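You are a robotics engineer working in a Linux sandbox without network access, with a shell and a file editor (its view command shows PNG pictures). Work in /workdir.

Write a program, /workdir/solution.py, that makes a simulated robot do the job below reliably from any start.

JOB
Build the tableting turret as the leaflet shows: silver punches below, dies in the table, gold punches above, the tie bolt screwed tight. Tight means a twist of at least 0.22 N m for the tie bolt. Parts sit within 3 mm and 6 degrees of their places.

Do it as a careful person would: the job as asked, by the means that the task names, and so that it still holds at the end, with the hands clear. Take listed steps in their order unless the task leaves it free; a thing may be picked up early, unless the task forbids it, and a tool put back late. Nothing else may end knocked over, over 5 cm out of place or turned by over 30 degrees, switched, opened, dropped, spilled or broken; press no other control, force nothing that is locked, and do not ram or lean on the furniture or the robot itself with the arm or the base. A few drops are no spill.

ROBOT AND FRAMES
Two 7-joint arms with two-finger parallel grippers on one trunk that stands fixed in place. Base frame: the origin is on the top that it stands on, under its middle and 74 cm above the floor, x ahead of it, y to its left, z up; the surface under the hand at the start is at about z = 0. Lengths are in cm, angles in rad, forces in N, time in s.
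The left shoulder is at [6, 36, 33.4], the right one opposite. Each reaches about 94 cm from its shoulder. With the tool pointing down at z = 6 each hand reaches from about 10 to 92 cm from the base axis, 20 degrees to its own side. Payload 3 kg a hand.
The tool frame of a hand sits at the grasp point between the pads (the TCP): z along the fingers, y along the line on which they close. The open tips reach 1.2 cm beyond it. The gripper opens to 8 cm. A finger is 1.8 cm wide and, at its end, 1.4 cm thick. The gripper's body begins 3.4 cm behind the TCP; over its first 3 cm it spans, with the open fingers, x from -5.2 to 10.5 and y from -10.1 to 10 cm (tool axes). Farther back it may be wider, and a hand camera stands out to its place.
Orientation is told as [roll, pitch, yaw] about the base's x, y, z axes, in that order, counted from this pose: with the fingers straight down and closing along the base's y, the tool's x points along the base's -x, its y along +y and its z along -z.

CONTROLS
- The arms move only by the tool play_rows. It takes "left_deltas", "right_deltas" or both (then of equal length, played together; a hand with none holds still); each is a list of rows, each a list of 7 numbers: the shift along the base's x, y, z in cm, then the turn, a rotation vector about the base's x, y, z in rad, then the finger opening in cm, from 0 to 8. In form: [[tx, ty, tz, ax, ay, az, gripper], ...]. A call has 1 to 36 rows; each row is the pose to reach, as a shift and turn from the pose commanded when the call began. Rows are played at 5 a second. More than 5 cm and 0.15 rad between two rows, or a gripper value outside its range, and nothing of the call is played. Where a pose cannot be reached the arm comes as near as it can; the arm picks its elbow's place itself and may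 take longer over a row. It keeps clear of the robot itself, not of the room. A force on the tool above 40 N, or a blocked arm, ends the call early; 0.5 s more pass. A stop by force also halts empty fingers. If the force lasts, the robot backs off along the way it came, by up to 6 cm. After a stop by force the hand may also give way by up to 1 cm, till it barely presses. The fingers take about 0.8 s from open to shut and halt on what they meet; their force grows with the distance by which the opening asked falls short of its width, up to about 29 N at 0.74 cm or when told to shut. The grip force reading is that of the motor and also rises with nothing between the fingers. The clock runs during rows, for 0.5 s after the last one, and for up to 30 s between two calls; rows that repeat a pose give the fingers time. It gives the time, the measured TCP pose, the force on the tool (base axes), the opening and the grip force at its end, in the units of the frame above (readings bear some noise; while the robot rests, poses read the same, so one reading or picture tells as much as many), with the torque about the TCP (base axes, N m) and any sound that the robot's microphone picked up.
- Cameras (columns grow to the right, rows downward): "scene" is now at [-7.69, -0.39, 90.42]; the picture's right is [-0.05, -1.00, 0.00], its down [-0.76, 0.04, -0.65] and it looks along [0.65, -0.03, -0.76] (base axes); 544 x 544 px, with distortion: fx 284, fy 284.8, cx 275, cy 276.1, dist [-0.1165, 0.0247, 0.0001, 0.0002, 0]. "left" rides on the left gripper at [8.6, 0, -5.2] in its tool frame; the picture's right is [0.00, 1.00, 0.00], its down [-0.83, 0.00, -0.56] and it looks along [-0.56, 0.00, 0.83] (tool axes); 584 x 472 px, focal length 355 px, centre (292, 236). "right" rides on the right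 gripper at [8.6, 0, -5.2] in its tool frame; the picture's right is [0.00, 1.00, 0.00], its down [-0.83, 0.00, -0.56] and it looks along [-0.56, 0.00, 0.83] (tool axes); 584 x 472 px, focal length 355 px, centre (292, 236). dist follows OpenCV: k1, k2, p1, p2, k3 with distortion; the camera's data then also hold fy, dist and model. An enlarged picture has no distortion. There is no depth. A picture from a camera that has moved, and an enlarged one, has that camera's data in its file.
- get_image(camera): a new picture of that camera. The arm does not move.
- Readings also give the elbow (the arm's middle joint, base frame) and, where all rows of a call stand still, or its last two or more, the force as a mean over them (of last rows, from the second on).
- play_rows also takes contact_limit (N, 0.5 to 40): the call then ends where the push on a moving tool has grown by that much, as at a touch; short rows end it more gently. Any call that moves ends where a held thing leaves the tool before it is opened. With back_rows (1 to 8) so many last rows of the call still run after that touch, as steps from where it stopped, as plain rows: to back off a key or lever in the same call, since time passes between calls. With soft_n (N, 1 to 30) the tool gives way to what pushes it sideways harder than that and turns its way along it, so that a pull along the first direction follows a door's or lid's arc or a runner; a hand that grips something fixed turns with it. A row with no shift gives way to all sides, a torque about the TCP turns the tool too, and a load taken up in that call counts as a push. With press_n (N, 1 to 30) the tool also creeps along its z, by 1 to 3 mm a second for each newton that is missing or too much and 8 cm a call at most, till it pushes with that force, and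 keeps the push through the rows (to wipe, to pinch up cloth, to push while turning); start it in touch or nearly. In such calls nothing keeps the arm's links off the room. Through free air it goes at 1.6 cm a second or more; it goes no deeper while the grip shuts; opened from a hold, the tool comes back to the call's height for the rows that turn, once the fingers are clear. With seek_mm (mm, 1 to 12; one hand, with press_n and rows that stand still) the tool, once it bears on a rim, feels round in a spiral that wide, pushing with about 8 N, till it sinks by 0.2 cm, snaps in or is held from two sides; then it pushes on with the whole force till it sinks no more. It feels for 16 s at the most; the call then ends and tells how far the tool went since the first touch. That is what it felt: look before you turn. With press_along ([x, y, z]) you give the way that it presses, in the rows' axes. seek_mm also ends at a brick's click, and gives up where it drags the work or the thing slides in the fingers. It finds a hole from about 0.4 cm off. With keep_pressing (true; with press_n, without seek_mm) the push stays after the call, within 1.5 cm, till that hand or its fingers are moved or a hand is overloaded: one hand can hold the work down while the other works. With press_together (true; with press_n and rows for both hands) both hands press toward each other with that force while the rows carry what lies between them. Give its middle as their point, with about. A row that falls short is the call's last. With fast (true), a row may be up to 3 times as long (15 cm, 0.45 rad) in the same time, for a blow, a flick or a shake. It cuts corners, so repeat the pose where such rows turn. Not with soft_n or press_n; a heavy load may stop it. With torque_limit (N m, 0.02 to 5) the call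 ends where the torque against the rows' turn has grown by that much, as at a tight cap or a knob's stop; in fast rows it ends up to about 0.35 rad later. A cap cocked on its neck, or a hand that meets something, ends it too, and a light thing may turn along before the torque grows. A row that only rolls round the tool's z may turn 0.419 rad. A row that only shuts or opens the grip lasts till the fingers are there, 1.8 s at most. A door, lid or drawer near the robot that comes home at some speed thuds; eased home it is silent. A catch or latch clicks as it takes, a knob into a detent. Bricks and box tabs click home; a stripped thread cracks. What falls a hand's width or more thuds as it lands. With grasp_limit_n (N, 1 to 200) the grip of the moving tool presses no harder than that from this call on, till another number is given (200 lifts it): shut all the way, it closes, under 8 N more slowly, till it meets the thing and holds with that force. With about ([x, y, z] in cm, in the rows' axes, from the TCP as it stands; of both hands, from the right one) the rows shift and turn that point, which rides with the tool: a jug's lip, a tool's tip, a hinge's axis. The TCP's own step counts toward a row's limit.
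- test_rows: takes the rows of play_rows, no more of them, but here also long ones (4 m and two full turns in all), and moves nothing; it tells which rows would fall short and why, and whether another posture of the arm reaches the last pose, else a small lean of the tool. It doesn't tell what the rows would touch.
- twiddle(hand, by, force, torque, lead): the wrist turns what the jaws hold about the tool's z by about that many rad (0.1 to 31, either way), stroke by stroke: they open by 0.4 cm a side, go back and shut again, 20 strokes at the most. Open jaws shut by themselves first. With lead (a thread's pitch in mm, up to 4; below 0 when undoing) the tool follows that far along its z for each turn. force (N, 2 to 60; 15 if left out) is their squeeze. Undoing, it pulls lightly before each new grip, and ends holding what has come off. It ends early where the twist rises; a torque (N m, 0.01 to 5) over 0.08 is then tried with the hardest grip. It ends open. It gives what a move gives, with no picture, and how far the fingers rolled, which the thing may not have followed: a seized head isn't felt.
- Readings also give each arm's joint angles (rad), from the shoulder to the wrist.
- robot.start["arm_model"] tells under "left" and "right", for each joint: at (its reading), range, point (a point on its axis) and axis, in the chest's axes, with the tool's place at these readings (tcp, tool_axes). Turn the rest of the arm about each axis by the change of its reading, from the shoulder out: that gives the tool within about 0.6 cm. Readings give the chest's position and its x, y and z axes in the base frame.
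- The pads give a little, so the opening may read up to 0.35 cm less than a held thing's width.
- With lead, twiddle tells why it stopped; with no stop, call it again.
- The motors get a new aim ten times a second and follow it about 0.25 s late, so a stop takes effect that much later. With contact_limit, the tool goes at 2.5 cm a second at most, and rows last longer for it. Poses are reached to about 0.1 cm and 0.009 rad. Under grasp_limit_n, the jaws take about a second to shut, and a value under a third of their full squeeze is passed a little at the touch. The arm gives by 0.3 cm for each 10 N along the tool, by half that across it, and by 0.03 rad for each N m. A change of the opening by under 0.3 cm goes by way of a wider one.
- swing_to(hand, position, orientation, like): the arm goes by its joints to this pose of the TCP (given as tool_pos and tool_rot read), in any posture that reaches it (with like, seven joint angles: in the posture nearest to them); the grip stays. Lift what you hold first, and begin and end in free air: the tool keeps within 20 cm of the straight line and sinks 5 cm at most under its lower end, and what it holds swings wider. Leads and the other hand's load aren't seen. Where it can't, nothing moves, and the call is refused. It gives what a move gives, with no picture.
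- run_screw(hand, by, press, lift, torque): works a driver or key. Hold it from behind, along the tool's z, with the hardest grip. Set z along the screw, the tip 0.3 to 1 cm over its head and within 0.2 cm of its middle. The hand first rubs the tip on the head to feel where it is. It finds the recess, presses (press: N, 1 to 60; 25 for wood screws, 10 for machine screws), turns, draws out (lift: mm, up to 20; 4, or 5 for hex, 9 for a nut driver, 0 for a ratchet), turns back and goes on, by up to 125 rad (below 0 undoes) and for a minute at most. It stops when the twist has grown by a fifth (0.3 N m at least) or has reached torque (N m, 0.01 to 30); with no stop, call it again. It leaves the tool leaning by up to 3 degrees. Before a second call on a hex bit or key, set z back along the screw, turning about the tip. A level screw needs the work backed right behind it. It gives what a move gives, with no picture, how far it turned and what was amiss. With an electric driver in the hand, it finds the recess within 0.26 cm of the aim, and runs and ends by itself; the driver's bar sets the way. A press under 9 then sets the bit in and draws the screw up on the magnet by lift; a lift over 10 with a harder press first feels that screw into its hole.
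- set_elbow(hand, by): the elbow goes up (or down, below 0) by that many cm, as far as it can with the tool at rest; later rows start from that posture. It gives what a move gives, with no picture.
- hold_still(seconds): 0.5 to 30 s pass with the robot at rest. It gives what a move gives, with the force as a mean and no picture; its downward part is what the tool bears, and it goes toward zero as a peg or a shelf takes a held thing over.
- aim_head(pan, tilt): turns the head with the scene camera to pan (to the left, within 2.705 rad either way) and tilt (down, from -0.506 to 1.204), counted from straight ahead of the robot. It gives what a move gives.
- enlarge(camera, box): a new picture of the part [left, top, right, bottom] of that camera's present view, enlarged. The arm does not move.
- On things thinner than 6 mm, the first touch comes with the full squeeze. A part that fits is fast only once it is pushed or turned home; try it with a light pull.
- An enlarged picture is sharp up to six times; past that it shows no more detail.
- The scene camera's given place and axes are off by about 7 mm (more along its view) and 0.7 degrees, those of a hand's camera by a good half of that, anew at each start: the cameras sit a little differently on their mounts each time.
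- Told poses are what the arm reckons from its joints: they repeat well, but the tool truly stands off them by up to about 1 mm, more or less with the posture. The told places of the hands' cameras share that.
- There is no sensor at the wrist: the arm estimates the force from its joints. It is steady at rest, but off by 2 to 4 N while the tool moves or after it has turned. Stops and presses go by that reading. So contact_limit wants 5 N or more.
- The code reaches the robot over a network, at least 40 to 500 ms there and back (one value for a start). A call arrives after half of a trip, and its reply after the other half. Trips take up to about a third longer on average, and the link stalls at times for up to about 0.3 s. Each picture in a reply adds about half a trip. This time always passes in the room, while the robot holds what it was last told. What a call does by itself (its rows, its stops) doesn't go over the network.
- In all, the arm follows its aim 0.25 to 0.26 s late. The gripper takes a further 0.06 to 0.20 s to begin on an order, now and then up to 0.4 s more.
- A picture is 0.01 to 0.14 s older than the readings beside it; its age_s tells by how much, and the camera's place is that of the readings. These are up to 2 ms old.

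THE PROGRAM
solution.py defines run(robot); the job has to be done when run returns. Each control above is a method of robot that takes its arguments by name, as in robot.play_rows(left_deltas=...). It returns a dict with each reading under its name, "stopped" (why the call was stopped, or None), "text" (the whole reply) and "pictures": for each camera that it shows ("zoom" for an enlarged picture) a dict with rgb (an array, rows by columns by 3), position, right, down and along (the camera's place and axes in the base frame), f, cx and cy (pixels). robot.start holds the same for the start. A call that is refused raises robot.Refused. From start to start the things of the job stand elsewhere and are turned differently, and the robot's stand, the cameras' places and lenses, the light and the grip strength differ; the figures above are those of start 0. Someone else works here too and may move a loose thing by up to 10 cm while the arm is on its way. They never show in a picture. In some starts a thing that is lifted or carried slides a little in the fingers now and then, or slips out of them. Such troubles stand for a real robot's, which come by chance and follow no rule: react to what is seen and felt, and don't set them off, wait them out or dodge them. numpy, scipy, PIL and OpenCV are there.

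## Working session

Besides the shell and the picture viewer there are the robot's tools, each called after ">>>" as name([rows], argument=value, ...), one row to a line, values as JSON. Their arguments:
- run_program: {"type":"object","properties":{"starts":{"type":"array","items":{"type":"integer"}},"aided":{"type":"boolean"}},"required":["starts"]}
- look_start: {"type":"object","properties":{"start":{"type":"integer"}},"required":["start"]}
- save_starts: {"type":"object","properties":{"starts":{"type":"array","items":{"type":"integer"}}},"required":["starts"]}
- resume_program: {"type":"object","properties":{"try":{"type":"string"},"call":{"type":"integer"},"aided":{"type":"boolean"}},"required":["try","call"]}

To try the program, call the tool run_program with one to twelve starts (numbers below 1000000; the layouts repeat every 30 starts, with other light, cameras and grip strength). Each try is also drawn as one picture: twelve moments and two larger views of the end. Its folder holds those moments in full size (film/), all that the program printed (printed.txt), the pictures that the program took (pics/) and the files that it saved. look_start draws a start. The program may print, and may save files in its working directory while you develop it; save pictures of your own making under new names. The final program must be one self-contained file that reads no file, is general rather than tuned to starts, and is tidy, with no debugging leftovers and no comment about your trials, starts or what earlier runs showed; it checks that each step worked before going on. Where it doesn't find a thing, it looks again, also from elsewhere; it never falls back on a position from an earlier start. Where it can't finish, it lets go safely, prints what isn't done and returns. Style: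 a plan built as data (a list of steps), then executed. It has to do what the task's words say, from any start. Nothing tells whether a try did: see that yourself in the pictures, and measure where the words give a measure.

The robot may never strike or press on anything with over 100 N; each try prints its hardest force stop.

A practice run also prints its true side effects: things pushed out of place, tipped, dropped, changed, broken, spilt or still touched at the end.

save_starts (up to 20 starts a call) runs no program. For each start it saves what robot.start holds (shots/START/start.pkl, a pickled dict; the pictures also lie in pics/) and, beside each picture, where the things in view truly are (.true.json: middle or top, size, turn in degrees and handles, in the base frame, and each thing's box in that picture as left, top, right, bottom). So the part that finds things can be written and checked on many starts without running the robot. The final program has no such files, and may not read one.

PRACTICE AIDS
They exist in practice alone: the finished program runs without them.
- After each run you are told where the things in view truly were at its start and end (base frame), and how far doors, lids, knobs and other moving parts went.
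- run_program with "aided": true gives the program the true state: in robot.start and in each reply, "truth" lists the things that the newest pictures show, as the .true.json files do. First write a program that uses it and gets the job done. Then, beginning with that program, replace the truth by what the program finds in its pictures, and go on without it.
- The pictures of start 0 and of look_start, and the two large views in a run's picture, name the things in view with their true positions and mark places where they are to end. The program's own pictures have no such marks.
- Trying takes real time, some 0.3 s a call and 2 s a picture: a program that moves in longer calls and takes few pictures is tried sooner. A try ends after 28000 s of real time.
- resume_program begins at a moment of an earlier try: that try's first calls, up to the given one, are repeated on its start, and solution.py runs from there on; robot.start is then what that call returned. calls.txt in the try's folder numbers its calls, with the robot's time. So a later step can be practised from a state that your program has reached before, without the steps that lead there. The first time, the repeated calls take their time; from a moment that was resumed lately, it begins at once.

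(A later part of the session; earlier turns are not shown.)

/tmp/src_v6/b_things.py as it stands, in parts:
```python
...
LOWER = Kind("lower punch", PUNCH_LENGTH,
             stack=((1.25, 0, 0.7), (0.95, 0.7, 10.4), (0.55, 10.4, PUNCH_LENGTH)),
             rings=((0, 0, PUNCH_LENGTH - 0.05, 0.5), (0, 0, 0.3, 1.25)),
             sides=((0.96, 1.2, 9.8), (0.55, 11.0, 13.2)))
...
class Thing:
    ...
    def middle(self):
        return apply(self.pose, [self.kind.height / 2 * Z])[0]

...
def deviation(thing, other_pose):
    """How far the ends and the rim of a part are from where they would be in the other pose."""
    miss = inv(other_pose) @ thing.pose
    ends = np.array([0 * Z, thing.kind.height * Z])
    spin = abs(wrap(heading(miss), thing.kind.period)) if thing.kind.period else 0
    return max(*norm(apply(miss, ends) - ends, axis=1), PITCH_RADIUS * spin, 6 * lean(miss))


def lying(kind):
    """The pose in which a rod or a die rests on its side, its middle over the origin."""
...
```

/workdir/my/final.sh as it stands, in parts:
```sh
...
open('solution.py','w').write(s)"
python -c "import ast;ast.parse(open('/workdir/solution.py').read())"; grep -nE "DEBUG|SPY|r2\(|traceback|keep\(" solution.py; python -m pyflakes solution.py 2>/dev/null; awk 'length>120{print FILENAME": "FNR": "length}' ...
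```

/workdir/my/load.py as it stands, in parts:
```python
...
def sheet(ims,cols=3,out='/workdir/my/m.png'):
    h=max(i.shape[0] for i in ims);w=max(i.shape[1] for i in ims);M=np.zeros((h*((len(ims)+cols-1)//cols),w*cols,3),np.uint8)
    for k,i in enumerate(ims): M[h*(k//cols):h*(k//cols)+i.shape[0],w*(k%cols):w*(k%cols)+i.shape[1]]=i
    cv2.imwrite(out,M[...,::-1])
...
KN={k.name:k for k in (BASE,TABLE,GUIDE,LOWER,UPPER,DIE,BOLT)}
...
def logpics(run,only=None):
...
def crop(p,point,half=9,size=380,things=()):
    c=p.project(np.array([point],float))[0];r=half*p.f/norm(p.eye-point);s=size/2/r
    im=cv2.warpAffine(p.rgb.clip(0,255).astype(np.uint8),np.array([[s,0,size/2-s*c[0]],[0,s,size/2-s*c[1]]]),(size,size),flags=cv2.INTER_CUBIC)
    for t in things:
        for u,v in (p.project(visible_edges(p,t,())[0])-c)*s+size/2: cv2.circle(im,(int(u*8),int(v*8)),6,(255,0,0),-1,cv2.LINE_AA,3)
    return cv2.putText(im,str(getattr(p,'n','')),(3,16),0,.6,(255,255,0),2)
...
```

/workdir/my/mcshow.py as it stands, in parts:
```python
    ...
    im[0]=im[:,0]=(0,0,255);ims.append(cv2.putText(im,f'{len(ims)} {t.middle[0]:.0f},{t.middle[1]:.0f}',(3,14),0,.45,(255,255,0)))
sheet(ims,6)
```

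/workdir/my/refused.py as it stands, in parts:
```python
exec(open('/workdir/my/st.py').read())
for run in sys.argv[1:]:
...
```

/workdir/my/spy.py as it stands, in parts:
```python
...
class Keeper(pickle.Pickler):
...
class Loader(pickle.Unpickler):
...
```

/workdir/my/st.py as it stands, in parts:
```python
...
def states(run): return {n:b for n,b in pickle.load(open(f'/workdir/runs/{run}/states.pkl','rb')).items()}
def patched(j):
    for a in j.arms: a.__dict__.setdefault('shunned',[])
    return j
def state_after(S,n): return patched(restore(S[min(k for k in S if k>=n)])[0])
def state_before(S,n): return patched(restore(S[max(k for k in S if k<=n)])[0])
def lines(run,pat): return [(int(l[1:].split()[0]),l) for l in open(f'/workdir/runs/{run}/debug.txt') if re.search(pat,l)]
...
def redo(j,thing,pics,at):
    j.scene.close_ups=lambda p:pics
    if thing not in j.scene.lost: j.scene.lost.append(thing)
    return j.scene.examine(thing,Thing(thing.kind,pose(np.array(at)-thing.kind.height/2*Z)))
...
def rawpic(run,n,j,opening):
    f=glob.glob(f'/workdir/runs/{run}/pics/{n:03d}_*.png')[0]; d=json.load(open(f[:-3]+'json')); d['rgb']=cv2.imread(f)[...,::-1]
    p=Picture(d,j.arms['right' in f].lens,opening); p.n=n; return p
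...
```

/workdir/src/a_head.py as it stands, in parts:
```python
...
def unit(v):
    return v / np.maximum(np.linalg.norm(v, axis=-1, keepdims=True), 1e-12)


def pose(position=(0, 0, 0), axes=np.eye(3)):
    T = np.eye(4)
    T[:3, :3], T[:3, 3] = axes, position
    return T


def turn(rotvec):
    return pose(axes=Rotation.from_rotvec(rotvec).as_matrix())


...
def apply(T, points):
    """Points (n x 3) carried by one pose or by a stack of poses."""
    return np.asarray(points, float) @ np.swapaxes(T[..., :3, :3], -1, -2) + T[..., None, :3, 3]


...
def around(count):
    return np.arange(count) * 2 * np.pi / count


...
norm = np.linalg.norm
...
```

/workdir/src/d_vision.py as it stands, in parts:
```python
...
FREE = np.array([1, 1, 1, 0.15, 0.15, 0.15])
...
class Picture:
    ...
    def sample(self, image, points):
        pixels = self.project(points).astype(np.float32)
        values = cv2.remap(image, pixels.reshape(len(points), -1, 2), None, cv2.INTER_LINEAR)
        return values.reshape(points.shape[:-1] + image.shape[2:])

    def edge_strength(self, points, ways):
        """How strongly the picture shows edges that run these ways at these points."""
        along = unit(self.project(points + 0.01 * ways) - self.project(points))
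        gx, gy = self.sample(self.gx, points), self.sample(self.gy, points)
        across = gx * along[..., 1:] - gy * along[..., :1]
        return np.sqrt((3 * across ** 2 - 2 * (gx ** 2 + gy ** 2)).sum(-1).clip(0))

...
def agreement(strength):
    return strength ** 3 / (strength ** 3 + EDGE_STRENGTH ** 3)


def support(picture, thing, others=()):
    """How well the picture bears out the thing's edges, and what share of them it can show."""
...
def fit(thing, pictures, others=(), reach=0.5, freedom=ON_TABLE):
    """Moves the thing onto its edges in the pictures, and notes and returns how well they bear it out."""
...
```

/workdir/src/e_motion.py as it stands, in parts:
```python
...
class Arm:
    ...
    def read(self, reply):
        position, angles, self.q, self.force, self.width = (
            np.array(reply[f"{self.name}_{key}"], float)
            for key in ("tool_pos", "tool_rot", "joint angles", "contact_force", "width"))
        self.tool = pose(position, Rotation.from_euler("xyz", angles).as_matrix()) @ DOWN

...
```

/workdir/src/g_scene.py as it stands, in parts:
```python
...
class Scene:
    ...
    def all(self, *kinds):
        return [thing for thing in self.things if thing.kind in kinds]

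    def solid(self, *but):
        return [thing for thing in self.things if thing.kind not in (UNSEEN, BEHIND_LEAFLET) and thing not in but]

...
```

>>> run_program(starts=[92,41,84,95,97,100,35,98], aided=true)

```text
start 92: the program ran to its end; ended at 278 s after 130 calls; force stops 0; side effects: none; picture: runs/038_start92/film.png
truly, at the start (base frame, cm): turret base middle [77.4, -1.1, 6.6], turned 99.0 degrees; die table middle [75.5, -18.6, 3.9], turned 105.0 degrees; punch guide middle [86.2, 23.6, 2.2], turned 95.0 degrees; lower punch middle [60.2, -31.2, 7.5], turned 82.0 degrees; ring die middle [88.6, -13.1, 1.1], turned -167.0 degrees; upper punch middle [60.9, -3.5, 7.5], turned 88.0 degrees; lower punch middle [61.0, -25.8, 7.5], turned 82.0 degrees; ring die middle [86.7, -36.1, 1.1], turned -91.0 degrees; upper punch middle [61.1, 2.0, 7.5], turned 88.0 degrees; lower punch middle [61.8, -20.3, 7.5], turned 82.0 degrees; ring die middle [73.9, -36.6, 1.5], turned -60.0 degrees; upper punch middle [61.3, 7.5, 7.5], turned 88.0 degrees; lower punch middle [62.5, -14.9, 7.5], turned 82.0 degrees; ring die middle [51.3, -37.1, 1.1], turned -132.0 degrees; upper punch middle [61.5, 13.0, 7.5], turned 88.0 degrees; tie bolt middle [59.0, 33.4, 1.2], turned -2.0 degrees
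truly, at the end (base frame, cm): turret base middle [77.4, -1.1, 6.6], turned 99.0 degrees; die table middle [75.7, -18.6, 3.9], turned 105.0 degrees; punch guide middle [86.2, 23.6, 2.2], turned 95.0 degrees; lower punch middle [69.6, -23.4, 1.1], turned -172.0 degrees; ring die middle [88.6, -13.1, 1.1], turned -167.0 degrees; upper punch middle [58.3, -11.2, 2.4], turned 111.0 degrees; lower punch middle [68.6, -13.6, 3.9], turned -96.0 degrees; ring die middle [86.7, -36.1, 1.1], turned -91.0 degrees; upper punch middle [61.1, 2.0, 7.5], turned 88.0 degrees; lower punch middle [57.5, -7.2, 1.1], turned -108.0 degrees; ring die middle [73.9, -36.6, 1.5], turned -60.0 degrees; upper punch middle [61.3, 7.5, 7.5], turned 88.0 degrees; lower punch middle [65.8, -22.4, 1.1], turned 177.0 degrees; ring die middle [51.3, -37.1, 1.1], turned -132.0 degrees; upper punch middle [61.5, 13.0, 7.5], turned 88.0 degrees; tie bolt middle [59.0, 33.4, 1.2], turned -2.0 degrees
The turret is built.

start 41: the program ran to its end; ended at 263 s after 136 calls; force stops 0; side effects: none; picture: runs/038_start41/film.png
truly, at the start (base frame, cm): turret base middle [81.9, 5.0, 6.6], turned -86.0 degrees; die table middle [72.6, -14.7, 3.9], turned -95.0 degrees; punch guide middle [84.7, 24.6, 2.2], turned -70.0 degrees; lower punch middle [57.9, -28.8, 7.5], turned 101.0 degrees; ring die middle [58.4, -37.3, 1.1], turned 71.0 degrees; upper punch middle [61.4, 5.9, 7.5], turned 87.0 degrees; lower punch middle [56.9, -23.4, 7.5], turned 101.0 degrees; ring die middle [69.5, -24.9, 1.1], turned 153.0 degrees; upper punch middle [61.7, 11.4, 7.5], turned 87.0 degrees; lower punch middle [55.8, -18.0, 7.5], turned 101.0 degrees; ring die middle [63.6, -49.1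, 1.1], turned -102.0 degrees; upper punch middle [62.0, 16.8, 7.5], turned 87.0 degrees; lower punch middle [54.8, -12.6, 7.5], turned 101.0 degrees; ring die middle [88.3, -6.4, 1.1], turned -90.0 degrees; upper punch middle [62.3, 22.3, 7.5], turned 87.0 degrees; tie bolt middle [49.7, 27.4, 1.2], turned 154.0 degrees
truly, at the end (base frame, cm): turret base middle [81.9, 5.0, 6.6], turned -86.0 degrees; die table middle [72.7, -14.6, 3.9], turned -94.0 degrees; punch guide middle [84.7, 24.6, 2.2], turned -70.0 degrees; lower punch middle [71.8, 8.3, 1.1], turned 0.0 degrees; ring die middle [58.4, -37.3, 1.1], turned 71.0 degrees; upper punch middle [68.0, 0.0, 1.1], turned 70.0 degrees; lower punch middle [83.1, -16.0, 1.1], turned 30.0 degrees; ring die middle [69.5, -24.9, 1.1], turned 153.0 degrees; upper punch middle [61.7, 11.4, 7.5], turned 87.0 degrees; lower punch middle [65.1, -17.2, 1.1], turned -135.0 degrees; ring die middle [63.6, -49.1, 1.1], turned -102.0 degrees; upper punch middle [62.0, 16.8, 7.5], turned 87.0 degrees; lower punch middle [75.8, 15.5, 1.6], turned 114.0 degrees; ring die middle [88.3, -6.4, 1.1], turned -90.0 degrees; upper punch middle [62.3, 22.3, 7.5], turned 87.0 degrees; tie bolt middle [49.7, 27.4, 1.2], turned 154.0 degrees
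The turret is built.

start 84: the program ran to its end; ended at 161 s after 77 calls; force stops 0; side effects: none; picture: runs/038_start84/film.png
truly, at the start (base frame, cm): turret base middle [24.7, 2.8, 6.6], turned -94.0 degrees; die table middle [22.0, 20.3, 3.9], turned 4.0 degrees; punch guide middle [23.8, -17.7, 2.2], turned 168.0 degrees; lower punch middle [40.4, 28.3, 7.5], turned -75.0 degrees; upper punch middle [39.0, -3.0, 7.5], turned -90.0 degrees; lower punch middle [41.8, 23.0, 7.5], turned -75.0 degrees; ring die middle [35.4, 46.3, 1.1], turned 170.0 degrees; upper punch middle [39.0, -8.5, 7.5], turned -90.0 degrees; lower punch middle [43.3, 17.7, 7.5], turned -75.0 degrees; ring die middle [39.2, 35.8, 1.1], turned -52.0 degrees; upper punch middle [39.0, -14.0, 7.5], turned -90.0 degrees; lower punch middle [44.7, 12.4, 7.5], turned -75.0 degrees; ring die middle [7.0, 7.5, 1.1], turned 104.0 degrees; upper punch middle [39.0, -19.5, 7.5], turned -90.0 degrees; tie bolt middle [46.6, -26.7, 1.2], turned 79.0 degrees; turret leaflet middle [60.9, 3.0, 13.3], turned -90.0 degrees
truly, at the end (base frame, cm): turret base middle [24.7, 2.8, 6.6], turned -94.0 degrees; die table middle [22.0, 20.3, 3.9], turned 4.0 degrees; punch guide middle [23.8, -17.7, 2.2], turned 168.0 degrees; lower punch middle [40.4, 28.3, 7.5], turned -69.0 degrees; upper punch middle [39.0, -3.0, 7.5], turned -90.0 degrees; lower punch middle [40.2, 22.6, 9.7], turned -75.0 degrees; ring die middle [35.4, 46.3, 1.1], turned 170.0 degrees; upper punch middle [39.0, -8.5, 7.5], turned -90.0 degrees; lower punch middle [37.0, 19.1, 6.7], turned -75.0 degrees; ring die middle [39.2, 35.8, 1.1], turned -52.0 degrees; upper punch middle [39.0, -14.0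, 7.5], turned -90.0 degrees; lower punch middle [44.7, 12.4, 7.5], turned -75.0 degrees; ring die middle [7.0, 7.5, 1.1], turned 104.0 degrees; upper punch middle [39.0, -19.5, 7.5], turned -90.0 degrees; tie bolt middle [46.6, -26.7, 1.2], turned 79.0 degrees
The turret is built.

start 95: the program ran to its end; ended at 231 s after 126 calls; force stops 0; side effects: none; picture: runs/038_start95/film.png
truly, at the start (base frame, cm): turret base middle [78.8, -0.9, 6.6], turned 116.0 degrees; die table middle [84.6, -20.0, 3.9], turned -95.0 degrees; punch guide middle [80.7, 22.5, 2.2], turned -167.0 degrees; lower punch middle [61.0, -31.2, 7.5], turned 90.0 degrees; ring die middle [70.8, -22.6, 1.1], turned -73.0 degrees; upper punch middle [54.0, -3.4, 7.5], turned 80.0 degrees; lower punch middle [61.0, -25.7, 7.5], turned 90.0 degrees; ring die middle [52.6, -22.5, 1.1], turned -173.0 degrees; upper punch middle [55.0, 2.0, 7.5], turned 80.0 degrees; lower punch middle [61.0, -20.2, 7.5], turned 90.0 degrees; ring die middle [93.1, -42.8, 1.1], turned 166.0 degrees; upper punch middle [55.9, 7.4, 7.5], turned 80.0 degrees; lower punch middle [61.0, -14.7, 7.5], turned 90.0 degrees; ring die middle [64.2, -45.2, 1.1], turned -15.0 degrees; upper punch middle [56.9, 12.9, 7.5], turned 80.0 degrees; tie bolt middle [61.2, 32.2, 1.2], turned -125.0 degrees
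truly, at the end (base frame, cm): turret base middle [78.8, -0.8, 6.6], turned 116.0 degrees; die table middle [84.7, -20.0, 3.9], turned -95.0 degrees; punch guide middle [80.7, 22.5, 2.2], turned -167.0 degrees; lower punch middle [78.0, -19.1, 1.9], turned 163.0 degrees; ring die middle [70.8, -22.6, 1.1], turned -73.0 degrees; upper punch middle [76.0, -8.9, 1.1], turned -99.0 degrees; lower punch middle [75.0, -44.5, 1.8], turned -38.0 degrees; ring die middle [52.6, -22.5, 1.1], turned -173.0 degrees; upper punch middle [55.0, 2.0, 7.5], turned 80.0 degrees; lower punch middle [52.2, -8.3, 1.0], turned 54.0 degrees; ring die middle [93.1, -42.8, 1.1], turned 166.0 degrees; upper punch middle [55.9, 7.4, 7.5], turned 80.0 degrees; lower punch middle [76.6, -15.5, 1.0], turned 108.0 degrees; ring die middle [64.2, -45.2, 1.1], turned -15.0 degrees; upper punch middle [56.9, 12.9, 7.5], turned 80.0 degrees; tie bolt middle [61.2, 32.2, 1.2], turned -125.0 degrees
The turret is built.

start 97: the program ran to its end; ended at 209 s after 109 calls; force stops 1, the hardest at 40 N; side effects: none; picture: runs/038_start97/film.png
truly, at the start (base frame, cm): turret base middle [76.3, -0.1, 6.6], turned 10.0 degrees; die table middle [78.8, -19.7, 3.9], turned 93.0 degrees; punch guide middle [78.1, 25.5, 2.2], turned 118.0 degrees; lower punch middle [62.4, -31.6, 7.5], turned 96.0 degrees; ring die middle [87.6, -33.0, 1.1], turned 10.0 degrees; upper punch middle [61.1, -1.8, 7.5], turned 108.0 degrees; lower punch middle [61.8, -26.1, 7.5], turned 96.0 degrees; ring die middle [85.0, -48.3, 1.1], turned 41.0 degrees; upper punch middle [59.4, 3.4, 7.5], turned 108.0 degrees; lower punch middle [61.2, -20.6, 7.5], turned 96.0 degrees; ring die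 middle [56.4, -8.7, 1.1], turned 87.0 degrees; upper punch middle [57.7, 8.7, 7.5], turned 108.0 degrees; lower punch middle [60.6, -15.2, 7.5], turned 96.0 degrees; ring die middle [60.0, -40.4, 1.1], turned 166.0 degrees; upper punch middle [55.9, 13.9, 7.5], turned 108.0 degrees; tie bolt middle [55.7, 36.4, 1.2], turned 45.0 degrees
truly, at the end (base frame, cm): turret base middle [76.3, -0.1, 6.6], turned 10.0 degrees; die table middle [78.8, -19.7, 3.9], turned 93.0 degrees; punch guide middle [78.1, 25.5, 2.2], turned 118.0 degrees; lower punch middle [79.2, -12.7, 1.1], turned 102.0 degrees; ring die middle [87.6, -33.0, 1.1], turned 10.0 degrees; upper punch middle [61.4, -11.3, 1.1], turned -89.0 degrees; lower punch middle [52.1, -20.4, 6.7], turned 96.0 degrees; ring die middle [85.0, -48.3, 1.1], turned 41.0 degrees; upper punch middle [59.4, 3.4, 7.5], turned 108.0 degrees; lower punch middle [64.3, -14.8, 3.8], turned 98.0 degrees; ring die middle [56.5, -8.7, 1.1], turned 88.0 degrees; upper punch middle [57.7, 8.7, 7.5], turned 108.0 degrees; lower punch middle [61.4, -24.7, 4.1], turned 172.0 degrees; ring die middle [60.0, -40.4, 1.1], turned 166.0 degrees; upper punch middle [55.9, 13.9, 7.5], turned 108.0 degrees; tie bolt middle [55.7, 36.4, 1.2], turned 45.0 degrees
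The turret is built.

start 100: the program ran to its end; ended at 277 s after 133 calls; force stops 0; side effects: none; picture: runs/038_start100/film.png
truly, at the start (base frame, cm): turret base middle [24.8, -7.4, 6.6], turned -92.0 degrees; die table middle [28.8, 9.6, 3.9], turned -74.0 degrees; punch guide middle [22.6, -28.9, 2.2], turned -164.0 degrees; lower punch middle [44.1, 22.7, 7.5], turned -90.0 degrees; ring die middle [8.4, 9.8, 1.1], turned -11.0 degrees; upper punch middle [38.5, -16.7, 7.5], turned -92.0 degrees; lower punch middle [44.2, 17.2, 7.5], turned -90.0 degrees; ring die middle [36.1, 32.0, 1.1], turned 115.0 degrees; upper punch middle [38.3, -22.2, 7.5], turned -92.0 degrees; lower punch middle [44.2, 11.7, 7.5], turned -90.0 degrees; ring die middle [15.2, 3.7, 1.1], turned -6.0 degrees; upper punch middle [38.1, -27.7, 7.5], turned -92.0 degrees; lower punch middle [44.2, 6.2, 7.5], turned -90.0 degrees; ring die middle [27.4, 28.2, 1.5], turned 146.0 degrees; upper punch middle [37.9, -33.2, 7.5], turned -92.0 degrees; tie bolt middle [45.9, -29.9, 1.2], turned 175.0 degrees
truly, at the end (base frame, cm): turret base middle [24.8, -7.4, 6.6], turned -92.0 degrees; die table middle [28.8, 9.6, 3.9], turned -74.0 degrees; punch guide middle [22.6, -28.9, 2.2], turned -164.0 degrees; lower punch middle [36.1, 8.4, 2.1], turned -154.0 degrees; ring die middle [8.4, 9.8, 1.1], turned -11.0 degrees; upper punch middle [41.4, -11.9, 2.1], turned 102.0 degrees; lower punch middle [37.1, -7.7, 1.0], turned -158.0 degrees; ring die middle [36.1, 32.0, 1.1], turned 115.0 degrees; upper punch middle [38.3, -22.2, 7.5], turned -92.0 degrees; lower punch middle [39.0, 0.2, 1.1], turned -133.0 degrees; ring die middle [15.2, 3.7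, 1.1], turned -6.0 degrees; upper punch middle [38.1, -27.7, 7.5], turned -92.0 degrees; lower punch middle [21.2, -2.1, 5.5], turned -102.0 degrees; ring die middle [27.4, 28.2, 1.5], turned 146.0 degrees; upper punch middle [37.9, -33.2, 7.5], turned -92.0 degrees; tie bolt middle [45.9, -29.9, 1.2], turned 175.0 degrees
The turret is built.

start 35: the program ran to its end; ended at 239 s after 111 calls; force stops 0; side effects: none; picture: runs/038_start35/film.png
truly, at the start (base frame, cm): turret base middle [78.8, -0.9, 6.6], turned 116.0 degrees; die table middle [84.6, -20.0, 3.9], turned -95.0 degrees; punch guide middle [80.7, 22.5, 2.2], turned -167.0 degrees; lower punch middle [61.0, -31.3, 7.5], turned 90.0 degrees; ring die middle [70.8, -22.7, 1.1], turned -73.0 degrees; upper punch middle [54.0, -3.4, 7.5], turned 80.0 degrees; lower punch middle [61.0, -25.8, 7.5], turned 90.0 degrees; ring die middle [52.6, -22.6, 1.1], turned -174.0 degrees; upper punch middle [55.0, 2.0, 7.5], turned 80.0 degrees; lower punch middle [61.0, -20.3, 7.5], turned 90.0 degrees; ring die middle [93.1, -42.9, 1.1], turned 166.0 degrees; upper punch middle [55.9, 7.4, 7.5], turned 80.0 degrees; lower punch middle [61.0, -14.8, 7.5], turned 90.0 degrees; ring die middle [64.2, -45.3, 1.1], turned -15.0 degrees; upper punch middle [56.9, 12.8, 7.5], turned 80.0 degrees; tie bolt middle [61.2, 32.2, 1.2], turned -125.0 degrees
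truly, at the end (base frame, cm): turret base middle [78.8, -0.9, 6.6], turned 116.0 degrees; die table middle [84.7, -20.0, 3.9], turned -96.0 degrees; punch guide middle [80.7, 22.5, 2.2], turned -167.0 degrees; lower punch middle [75.4, -12.8, 1.1], turned 26.0 degrees; ring die middle [70.9, -22.8, 1.1], turned -74.0 degrees; upper punch middle [52.3, -16.9, 1.1], turned -155.0 degrees; lower punch middle [66.0, -1.4, 6.7], turned 90.0 degrees; ring die middle [52.5, -22.7, 1.1], turned -172.0 degrees; upper punch middle [55.0, 2.0, 7.5], turned 80.0 degrees; lower punch middle [53.3, -7.9, 6.7], turned 90.0 degrees; ring die middle [93.1, -42.9, 1.1], turned 166.0 degrees; upper punch middle [55.9, 7.4, 7.5], turned 80.0 degrees; lower punch middle [62.9, -28.3, 9.7], turned 94.0 degrees; ring die middle [64.2, -45.3, 1.1], turned -15.0 degrees; upper punch middle [56.9, 12.8, 7.5], turned 80.0 degrees; tie bolt middle [61.2, 32.2, 1.2], turned -125.0 degrees
The turret is built.

start 98: the program ran to its end; ended at 250 s after 131 calls; force stops 0; side effects: none; picture: runs/038_start98/film.png
truly, at the start (base frame, cm): turret base middle [75.6, -0.3, 6.6], turned 82.0 degrees; die table middle [75.0, -19.5, 3.9], turned 102.0 degrees; punch guide middle [86.0, 21.8, 2.2], turned -64.0 degrees; lower punch middle [61.6, -35.2, 7.5], turned 89.0 degrees; ring die middle [49.4, -29.9, 1.1], turned 154.0 degrees; upper punch middle [61.0, 3.0, 7.5], turned 90.0 degrees; lower punch middle [61.7, -29.7, 7.5], turned 89.0 degrees; ring die middle [53.5, -13.1, 1.1], turned -114.0 degrees; upper punch middle [61.0, 8.5, 7.5], turned 90.0 degrees; lower punch middle [61.8, -24.2, 7.5], turned 89.0 degrees; ring die middle [72.5, -46.7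, 1.1], turned 81.0 degrees; upper punch middle [61.0, 14.0, 7.5], turned 90.0 degrees; lower punch middle [62.0, -18.7, 7.5], turned 89.0 degrees; ring die middle [87.1, -14.1, 1.1], turned -150.0 degrees; upper punch middle [61.0, 19.5, 7.5], turned 90.0 degrees; tie bolt middle [54.3, -1.6, 1.2], turned -174.0 degrees
truly, at the end (base frame, cm): turret base middle [75.6, -0.3, 6.6], turned 82.0 degrees; die table middle [75.0, -19.5, 3.9], turned 102.0 degrees; punch guide middle [86.0, 21.8, 2.2], turned -64.0 degrees; lower punch middle [55.1, -11.6, 1.0], turned 171.0 degrees; ring die middle [49.4, -29.9, 1.1], turned 154.0 degrees; upper punch middle [65.4, 7.8, 1.1], turned 2.0 degrees; lower punch middle [74.5, -9.8, 1.8], turned 131.0 degrees; ring die middle [52.5, -12.7, 1.1], turned -109.0 degrees; upper punch middle [61.0, 8.5, 7.5], turned 90.0 degrees; lower punch middle [82.6, -12.7, 1.0], turned -144.0 degrees; ring die middle [72.5, -46.7, 1.1], turned 81.0 degrees; upper punch middle [61.0, 14.0, 7.5], turned 90.0 degrees; lower punch middle [61.0, -7.0, 2.0], turned -4.0 degrees; ring die middle [87.2, -14.0, 1.1], turned -150.0 degrees; upper punch middle [61.0, 19.5, 7.5], turned 90.0 degrees; tie bolt middle [53.5, -1.7, 1.2], turned -176.0 degrees
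The turret is built.
```

```bash
cd /workdir; export OMP_NUM_THREADS=1 OPENBLAS_NUM_THREADS=1; cat > /tmp/t3.py <<'E'
exec(open('/workdir/my/st.py').read())
def at(k,t,a): return pose(t['centre'])@turn(a*Z)@turn(np.radians(t['tilt'])*Y)@pose(-k.height/2*Z)
RUNS=[];ims=[];i=0
for f in sorted(glob.glob('/workdir/runs/038*/debug.txt')):
    run=f.split('/')[3]; C=lines(run,'CASE')
    if not C: continue
    j=state_before(states(run),C[0][0]); PP=logpics(run,range(60,200)); over=[p for p in PP if p.n<=C[0][0]][-2:]; cases=[]
    for (n,l),m in zip(C,[c[0] for c in C[1:]]+[999]):
        t=eval(l[l.index('{'):]); k=KN[t['name']]; P=[p for p in PP if n<p.n<=m]
        if len(P)<2: continue
        def sc(a):
            th=Thing(k,at(k,t,a)); ax=apply(th.pose,np.linspace(.3,13,40)[:,None]*Z)
            return np.mean([support(p,th)[0]+p.sample(p.rgb,ax).mean()/200 for p in P])
        th=Thing(k,at(k,t,max(around(240),key=sc))); cases.append((th,P)); im=crop(P[0],th.middle,8.5,220,[th]); ims.append(cv2.putText(im,str(i),(180,16),0,.6,(0,255,0),2)); i+=1
    for t in PP[-1].truth+PP[-2].truth+over[0].truth:
        if t['name']=='lower punch' and t['tilt']<=8 and all(norm(o.middle-t['centre'])>1 for o in j.things): j.things.append(Thing(LOWER,at(LOWER,t,0)))
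    for p in PP: p.truth=None
    RUNS.append((run,j,over,cases))
f=open('/tmp/lying.pkl','wb'); Keeper(f).dump(RUNS); f.close()
sheet(ims,7)
E
python /tmp/t3.py; ls -la /tmp/lying.pkl
```

```text
-rw-r--r-- 1 agent agent 958848449 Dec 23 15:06 /tmp/lying.pkl
```

View /workdir/my/m.png

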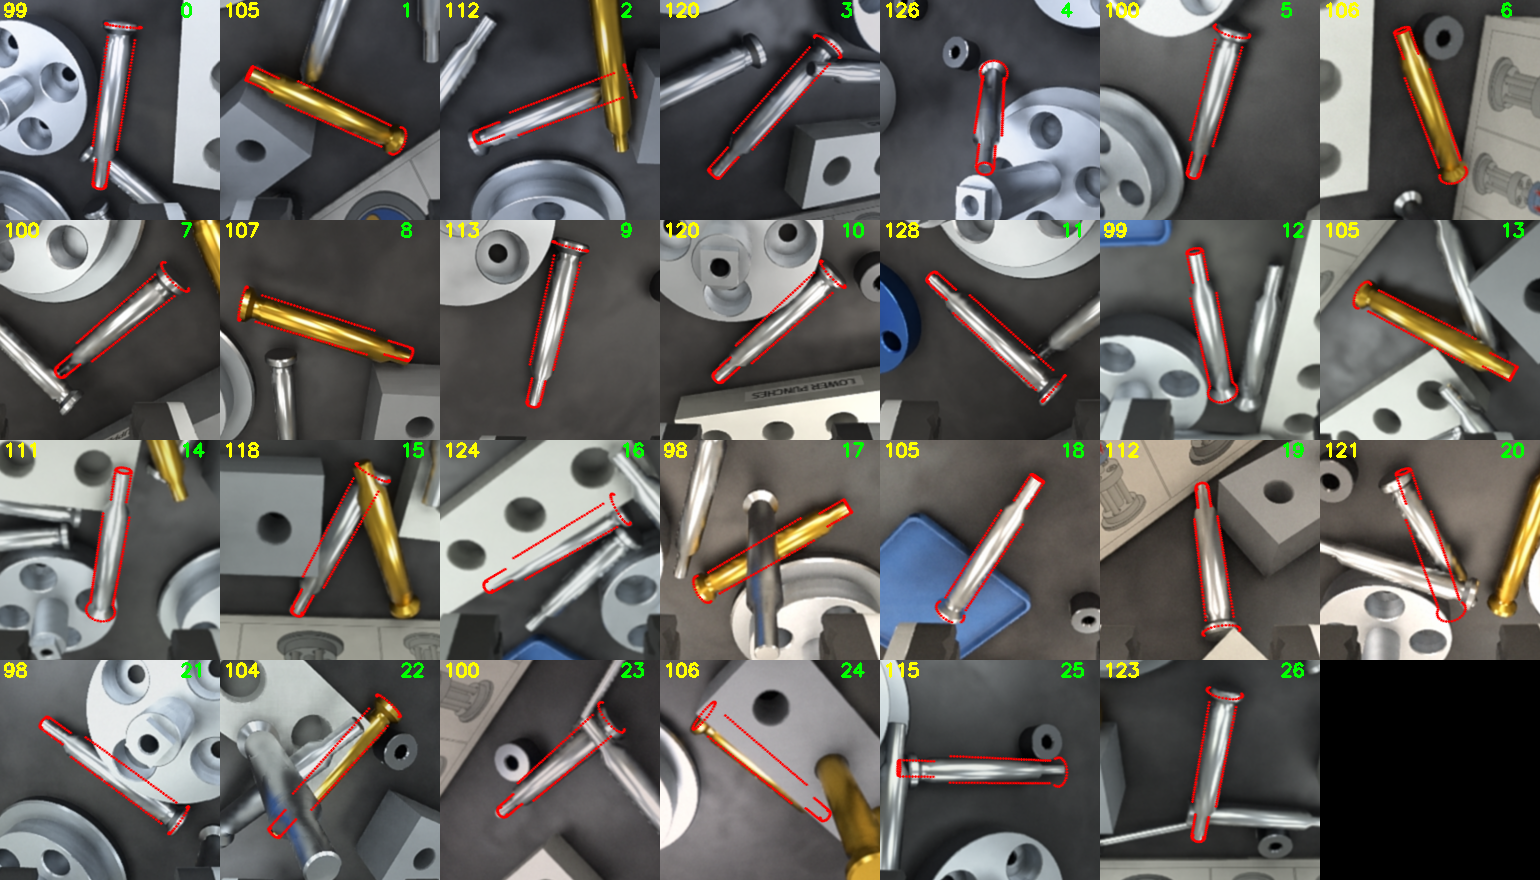

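```bash
cd /workdir; export OMP_NUM_THREADS=1 OPENBLAS_NUM_THREADS=1; rm /tmp/lying.pkl; python - <<'E'
s=open('/tmp/t3.py').read()
s=s.replace("th=Thing(k,at(k,t,max(around(240),key=sc)));","a=max(around(240),key=sc); a=max(a+np.pi+np.linspace(-.12,.12,13),key=sc) if i in(2,20,25) else a; th=Thing(k,at(k,t,a));")
s=s.replace("RUNS.append((run,j,over,cases))","RUNS.append((run,j,[p.n for p in over],[(t,[p.n for p in P]) for t,P in cases]))").replace("/tmp/lying.pkl","/workdir/my/lying.pkl")
s=s.replace("f=open('/workdir/my/lying","""for run,n,ns,c,yaw,tl in (('029_start41',83,[81,83],[66.5,5.4,1.1],67,92),('029_start41',232,[229,232],[66.3,6.1,1.0],0,92),('029_start41',241,[237,241],[66.3,6.1,1.0],0,92),('029_start41',259,[257,259],[66.3,6.1,1.0],0,92),('030_start84',104,range(98,105),[29.8,19.1,1.1],0,92),('027_start35',170,range(165,171),[74.1,-24.7,1.6],0,88),('027_start35',253,range(248,254),[75.6,18.3,1.1],0,92),('027_start36',82,range(77,83),[80.8,-14.2,2.6],0,89)):
    j=state_after(states(run),n); j.things.remove(min(j.scene.all(LOWER),key=lambda t:norm(t.middle-c))); j.scene.lost=[]
    P=[p for p in logpics(run,range(n-8,n+1)) if norm(p.eye-c)<36][-2:]; k=LOWER; t=dict(centre=c,tilt=tl)
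    th=Thing(k,at(k,t,max(around(240),key=sc))); RUNS.append((run,j,[],[(th,[p.n for p in P])])); ims.append(cv2.putText(crop(P[0],th.middle,8.5,220,[th]),str(i),(180,16),0,.6,(0,255,0),2)); i+=1
ims=[ims[k] for k in (2,20,25)]+ims[27:]
f=open('/workdir/my/lying""")
exec(s.replace('sheet(ims,7)','sheet(ims,6)'))
E
cat >> my/st.py <<'E'
def lying_cases(only=None):
    i=0
    for run,j,over,cases in Loader(open('/workdir/my/lying.pkl','rb')).load():
        ids=range(i,i+len(cases)); i+=len(cases)
        if only is not None and not set(ids)&set(only): continue
        patched(j); PP={p.n:p for p in logpics(run,over+[n for _,ns in cases for n in ns])}; j.things+=[t for t,_ in cases]
        for k,(t,ns) in zip(ids,cases):
            if only is None or k in only: yield k,j,t,[PP[n] for n in ns],[PP[n] for n in over]
    if only is None or i in only:
        j=state_before(states('037_start92'),51); t=min(j.scene.all(LOWER),key=lambda t:-t.middle[1]); t.place=None
        t.pose=pose((73.6,-11.85,0))@turn(.25*Z)@lying(LOWER)
        yield i,j,t,[rawpic('036_start92',n,j,3) for n in (78,81)],[]
E
```

```text
(no output)
```

View /workdir/my/m.png

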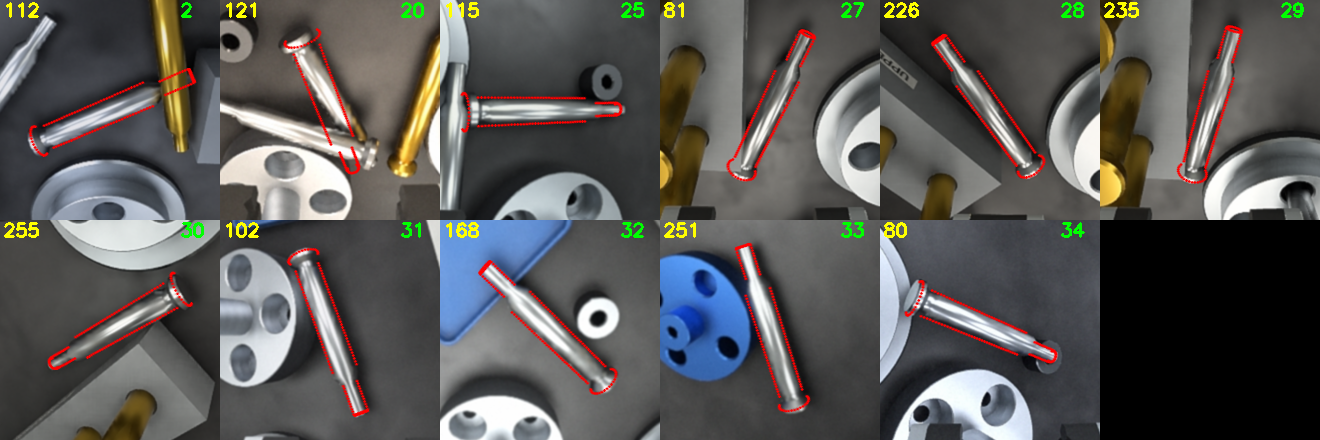

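```bash
cd /workdir; export OMP_NUM_THREADS=1 OPENBLAS_NUM_THREADS=1; cat > my/lytest.py <<'E'
exec(open('/workdir/my/st.py').read())
OUT=open('/dev/null','w')
only=range(int(sys.argv[1]),40,2) if len(sys.argv)==2 else list(map(int,sys.argv[1:])); ims=[]
for i,j,t,P,over in lying_cases(only):
    T=replace(t); f=redo(j,t,P[:2],t.middle+[2,-1,0]); j.scene.lost=[]
    d=deviation(f,T.pose); s=fit(replace(T),P[:2],j.scene.solid(t),.2,.1*FREE)
    print(f"{i}{t.kind.name[0]}:{'REV' if f.pose[:3,2]@T.pose[:3,2]<0 else ''}{d:.1f}({f.support:.2f}/{s:.2f})",end=' ',flush=True)
    ims+=[crop(p,t.middle,8.5,220,[f]) for p in P[:2]]
if len(sys.argv)>2: sheet(ims,6)
E
python my/lytest.py 0 > /tmp/ra.txt 2>&1 & python my/lytest.py 1 > /tmp/rb.txt 2>&1; wait; cat /tmp/ra.txt; echo; cat /tmp/rb.txt; cat > /tmp/t4.py <<'E'
exec(open('/workdir/my/st.py').read())
U,V=np.arange(-1.5,15,.05),np.arange(-2.2,2.21,.05); acc={}
for i,j,t,P,over in lying_cases():
    if i in(2,15,16,20,22,24): continue
    for p in P[:2]:
        ax=t.pose[:3,2]; e=unit(p.eye-t.middle); sd=unit(np.cross(ax,e)); sd*=np.sign(sd[2])
        pts=t.pose[:3,3]+U[None,:,None]*ax+V[:,None,None]*sd
        g=p.sample(p.rgb,pts).mean(-1); a=agreement(p.edge_strength(pts,ax+0*pts)); c=agreement(p.edge_strength(pts,sd+0*pts))
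        key=(t.kind.name,int(np.sign(e@ax)*(abs(e@ax)>.3)) if t.kind is LOWER else 0)
        acc.setdefault(key,[]).append(np.vstack([g,255*a,255*c]))
print({k:len(v) for k,v in sorted(acc.items())})
sheet([np.repeat(np.mean(acc[k],0)[...,None],3,2).clip(0,255).astype(np.uint8) for k in sorted(acc)],4)
E
python /tmp/t4.py
```

```text
0l:REV20.8(0.50/0.83) 2l:REV14.5(0.34/0.65) 4l:9.3(0.21/0.82) 6u:0.1(0.86/0.86) 8u:0.4(0.87/0.64) 10l:0.5(0.77/0.60) 12l:0.4(0.75/0.73) 14l:11.0(0.00/0.75) 16l:0.4(0.83/0.87) 18l:2.3(0.52/0.78) 20l:1.5(0.67/0.44) 22u:REV18.1(0.66/0.82) 24u:13.7(0.24/0.82) 26l:12.0(0.34/0.82) 28l:0.9(0.70/0.62) 30l:REV17.5(0.69/0.75) 32l:1.1(0.72/0.67) 34l:0.5(0.75/0.82) 
1u:REV17.0(0.23/0.80) 3l:0.3(0.71/0.66) 5l:0.9(0.63/0.69) 7l:1.2(0.60/0.79) 9l:0.4(0.79/0.78) 11l:0.4(0.79/0.80) 13u:REV11.3(0.00/0.84) 15l:0.1(0.82/0.82) 17u:0.1(0.87/0.87) 19l:REV11.2(0.00/0.82) 21l:0.8(0.72/0.70) 23l:1.9(0.51/0.71) 25l:1.0(0.64/0.67) 27l:0.2(0.79/0.76) 29l:REV17.3(0.70/0.74) 31l:1.0(0.75/0.60) 33l:0.3(0.74/0.77) 35l:REV18.6(0.77/0.68) {('lower punch', -1): 21, ('lower punch', 0): 11, ('lower punch', 1): 18, ('upper punch', 0): 10}
```

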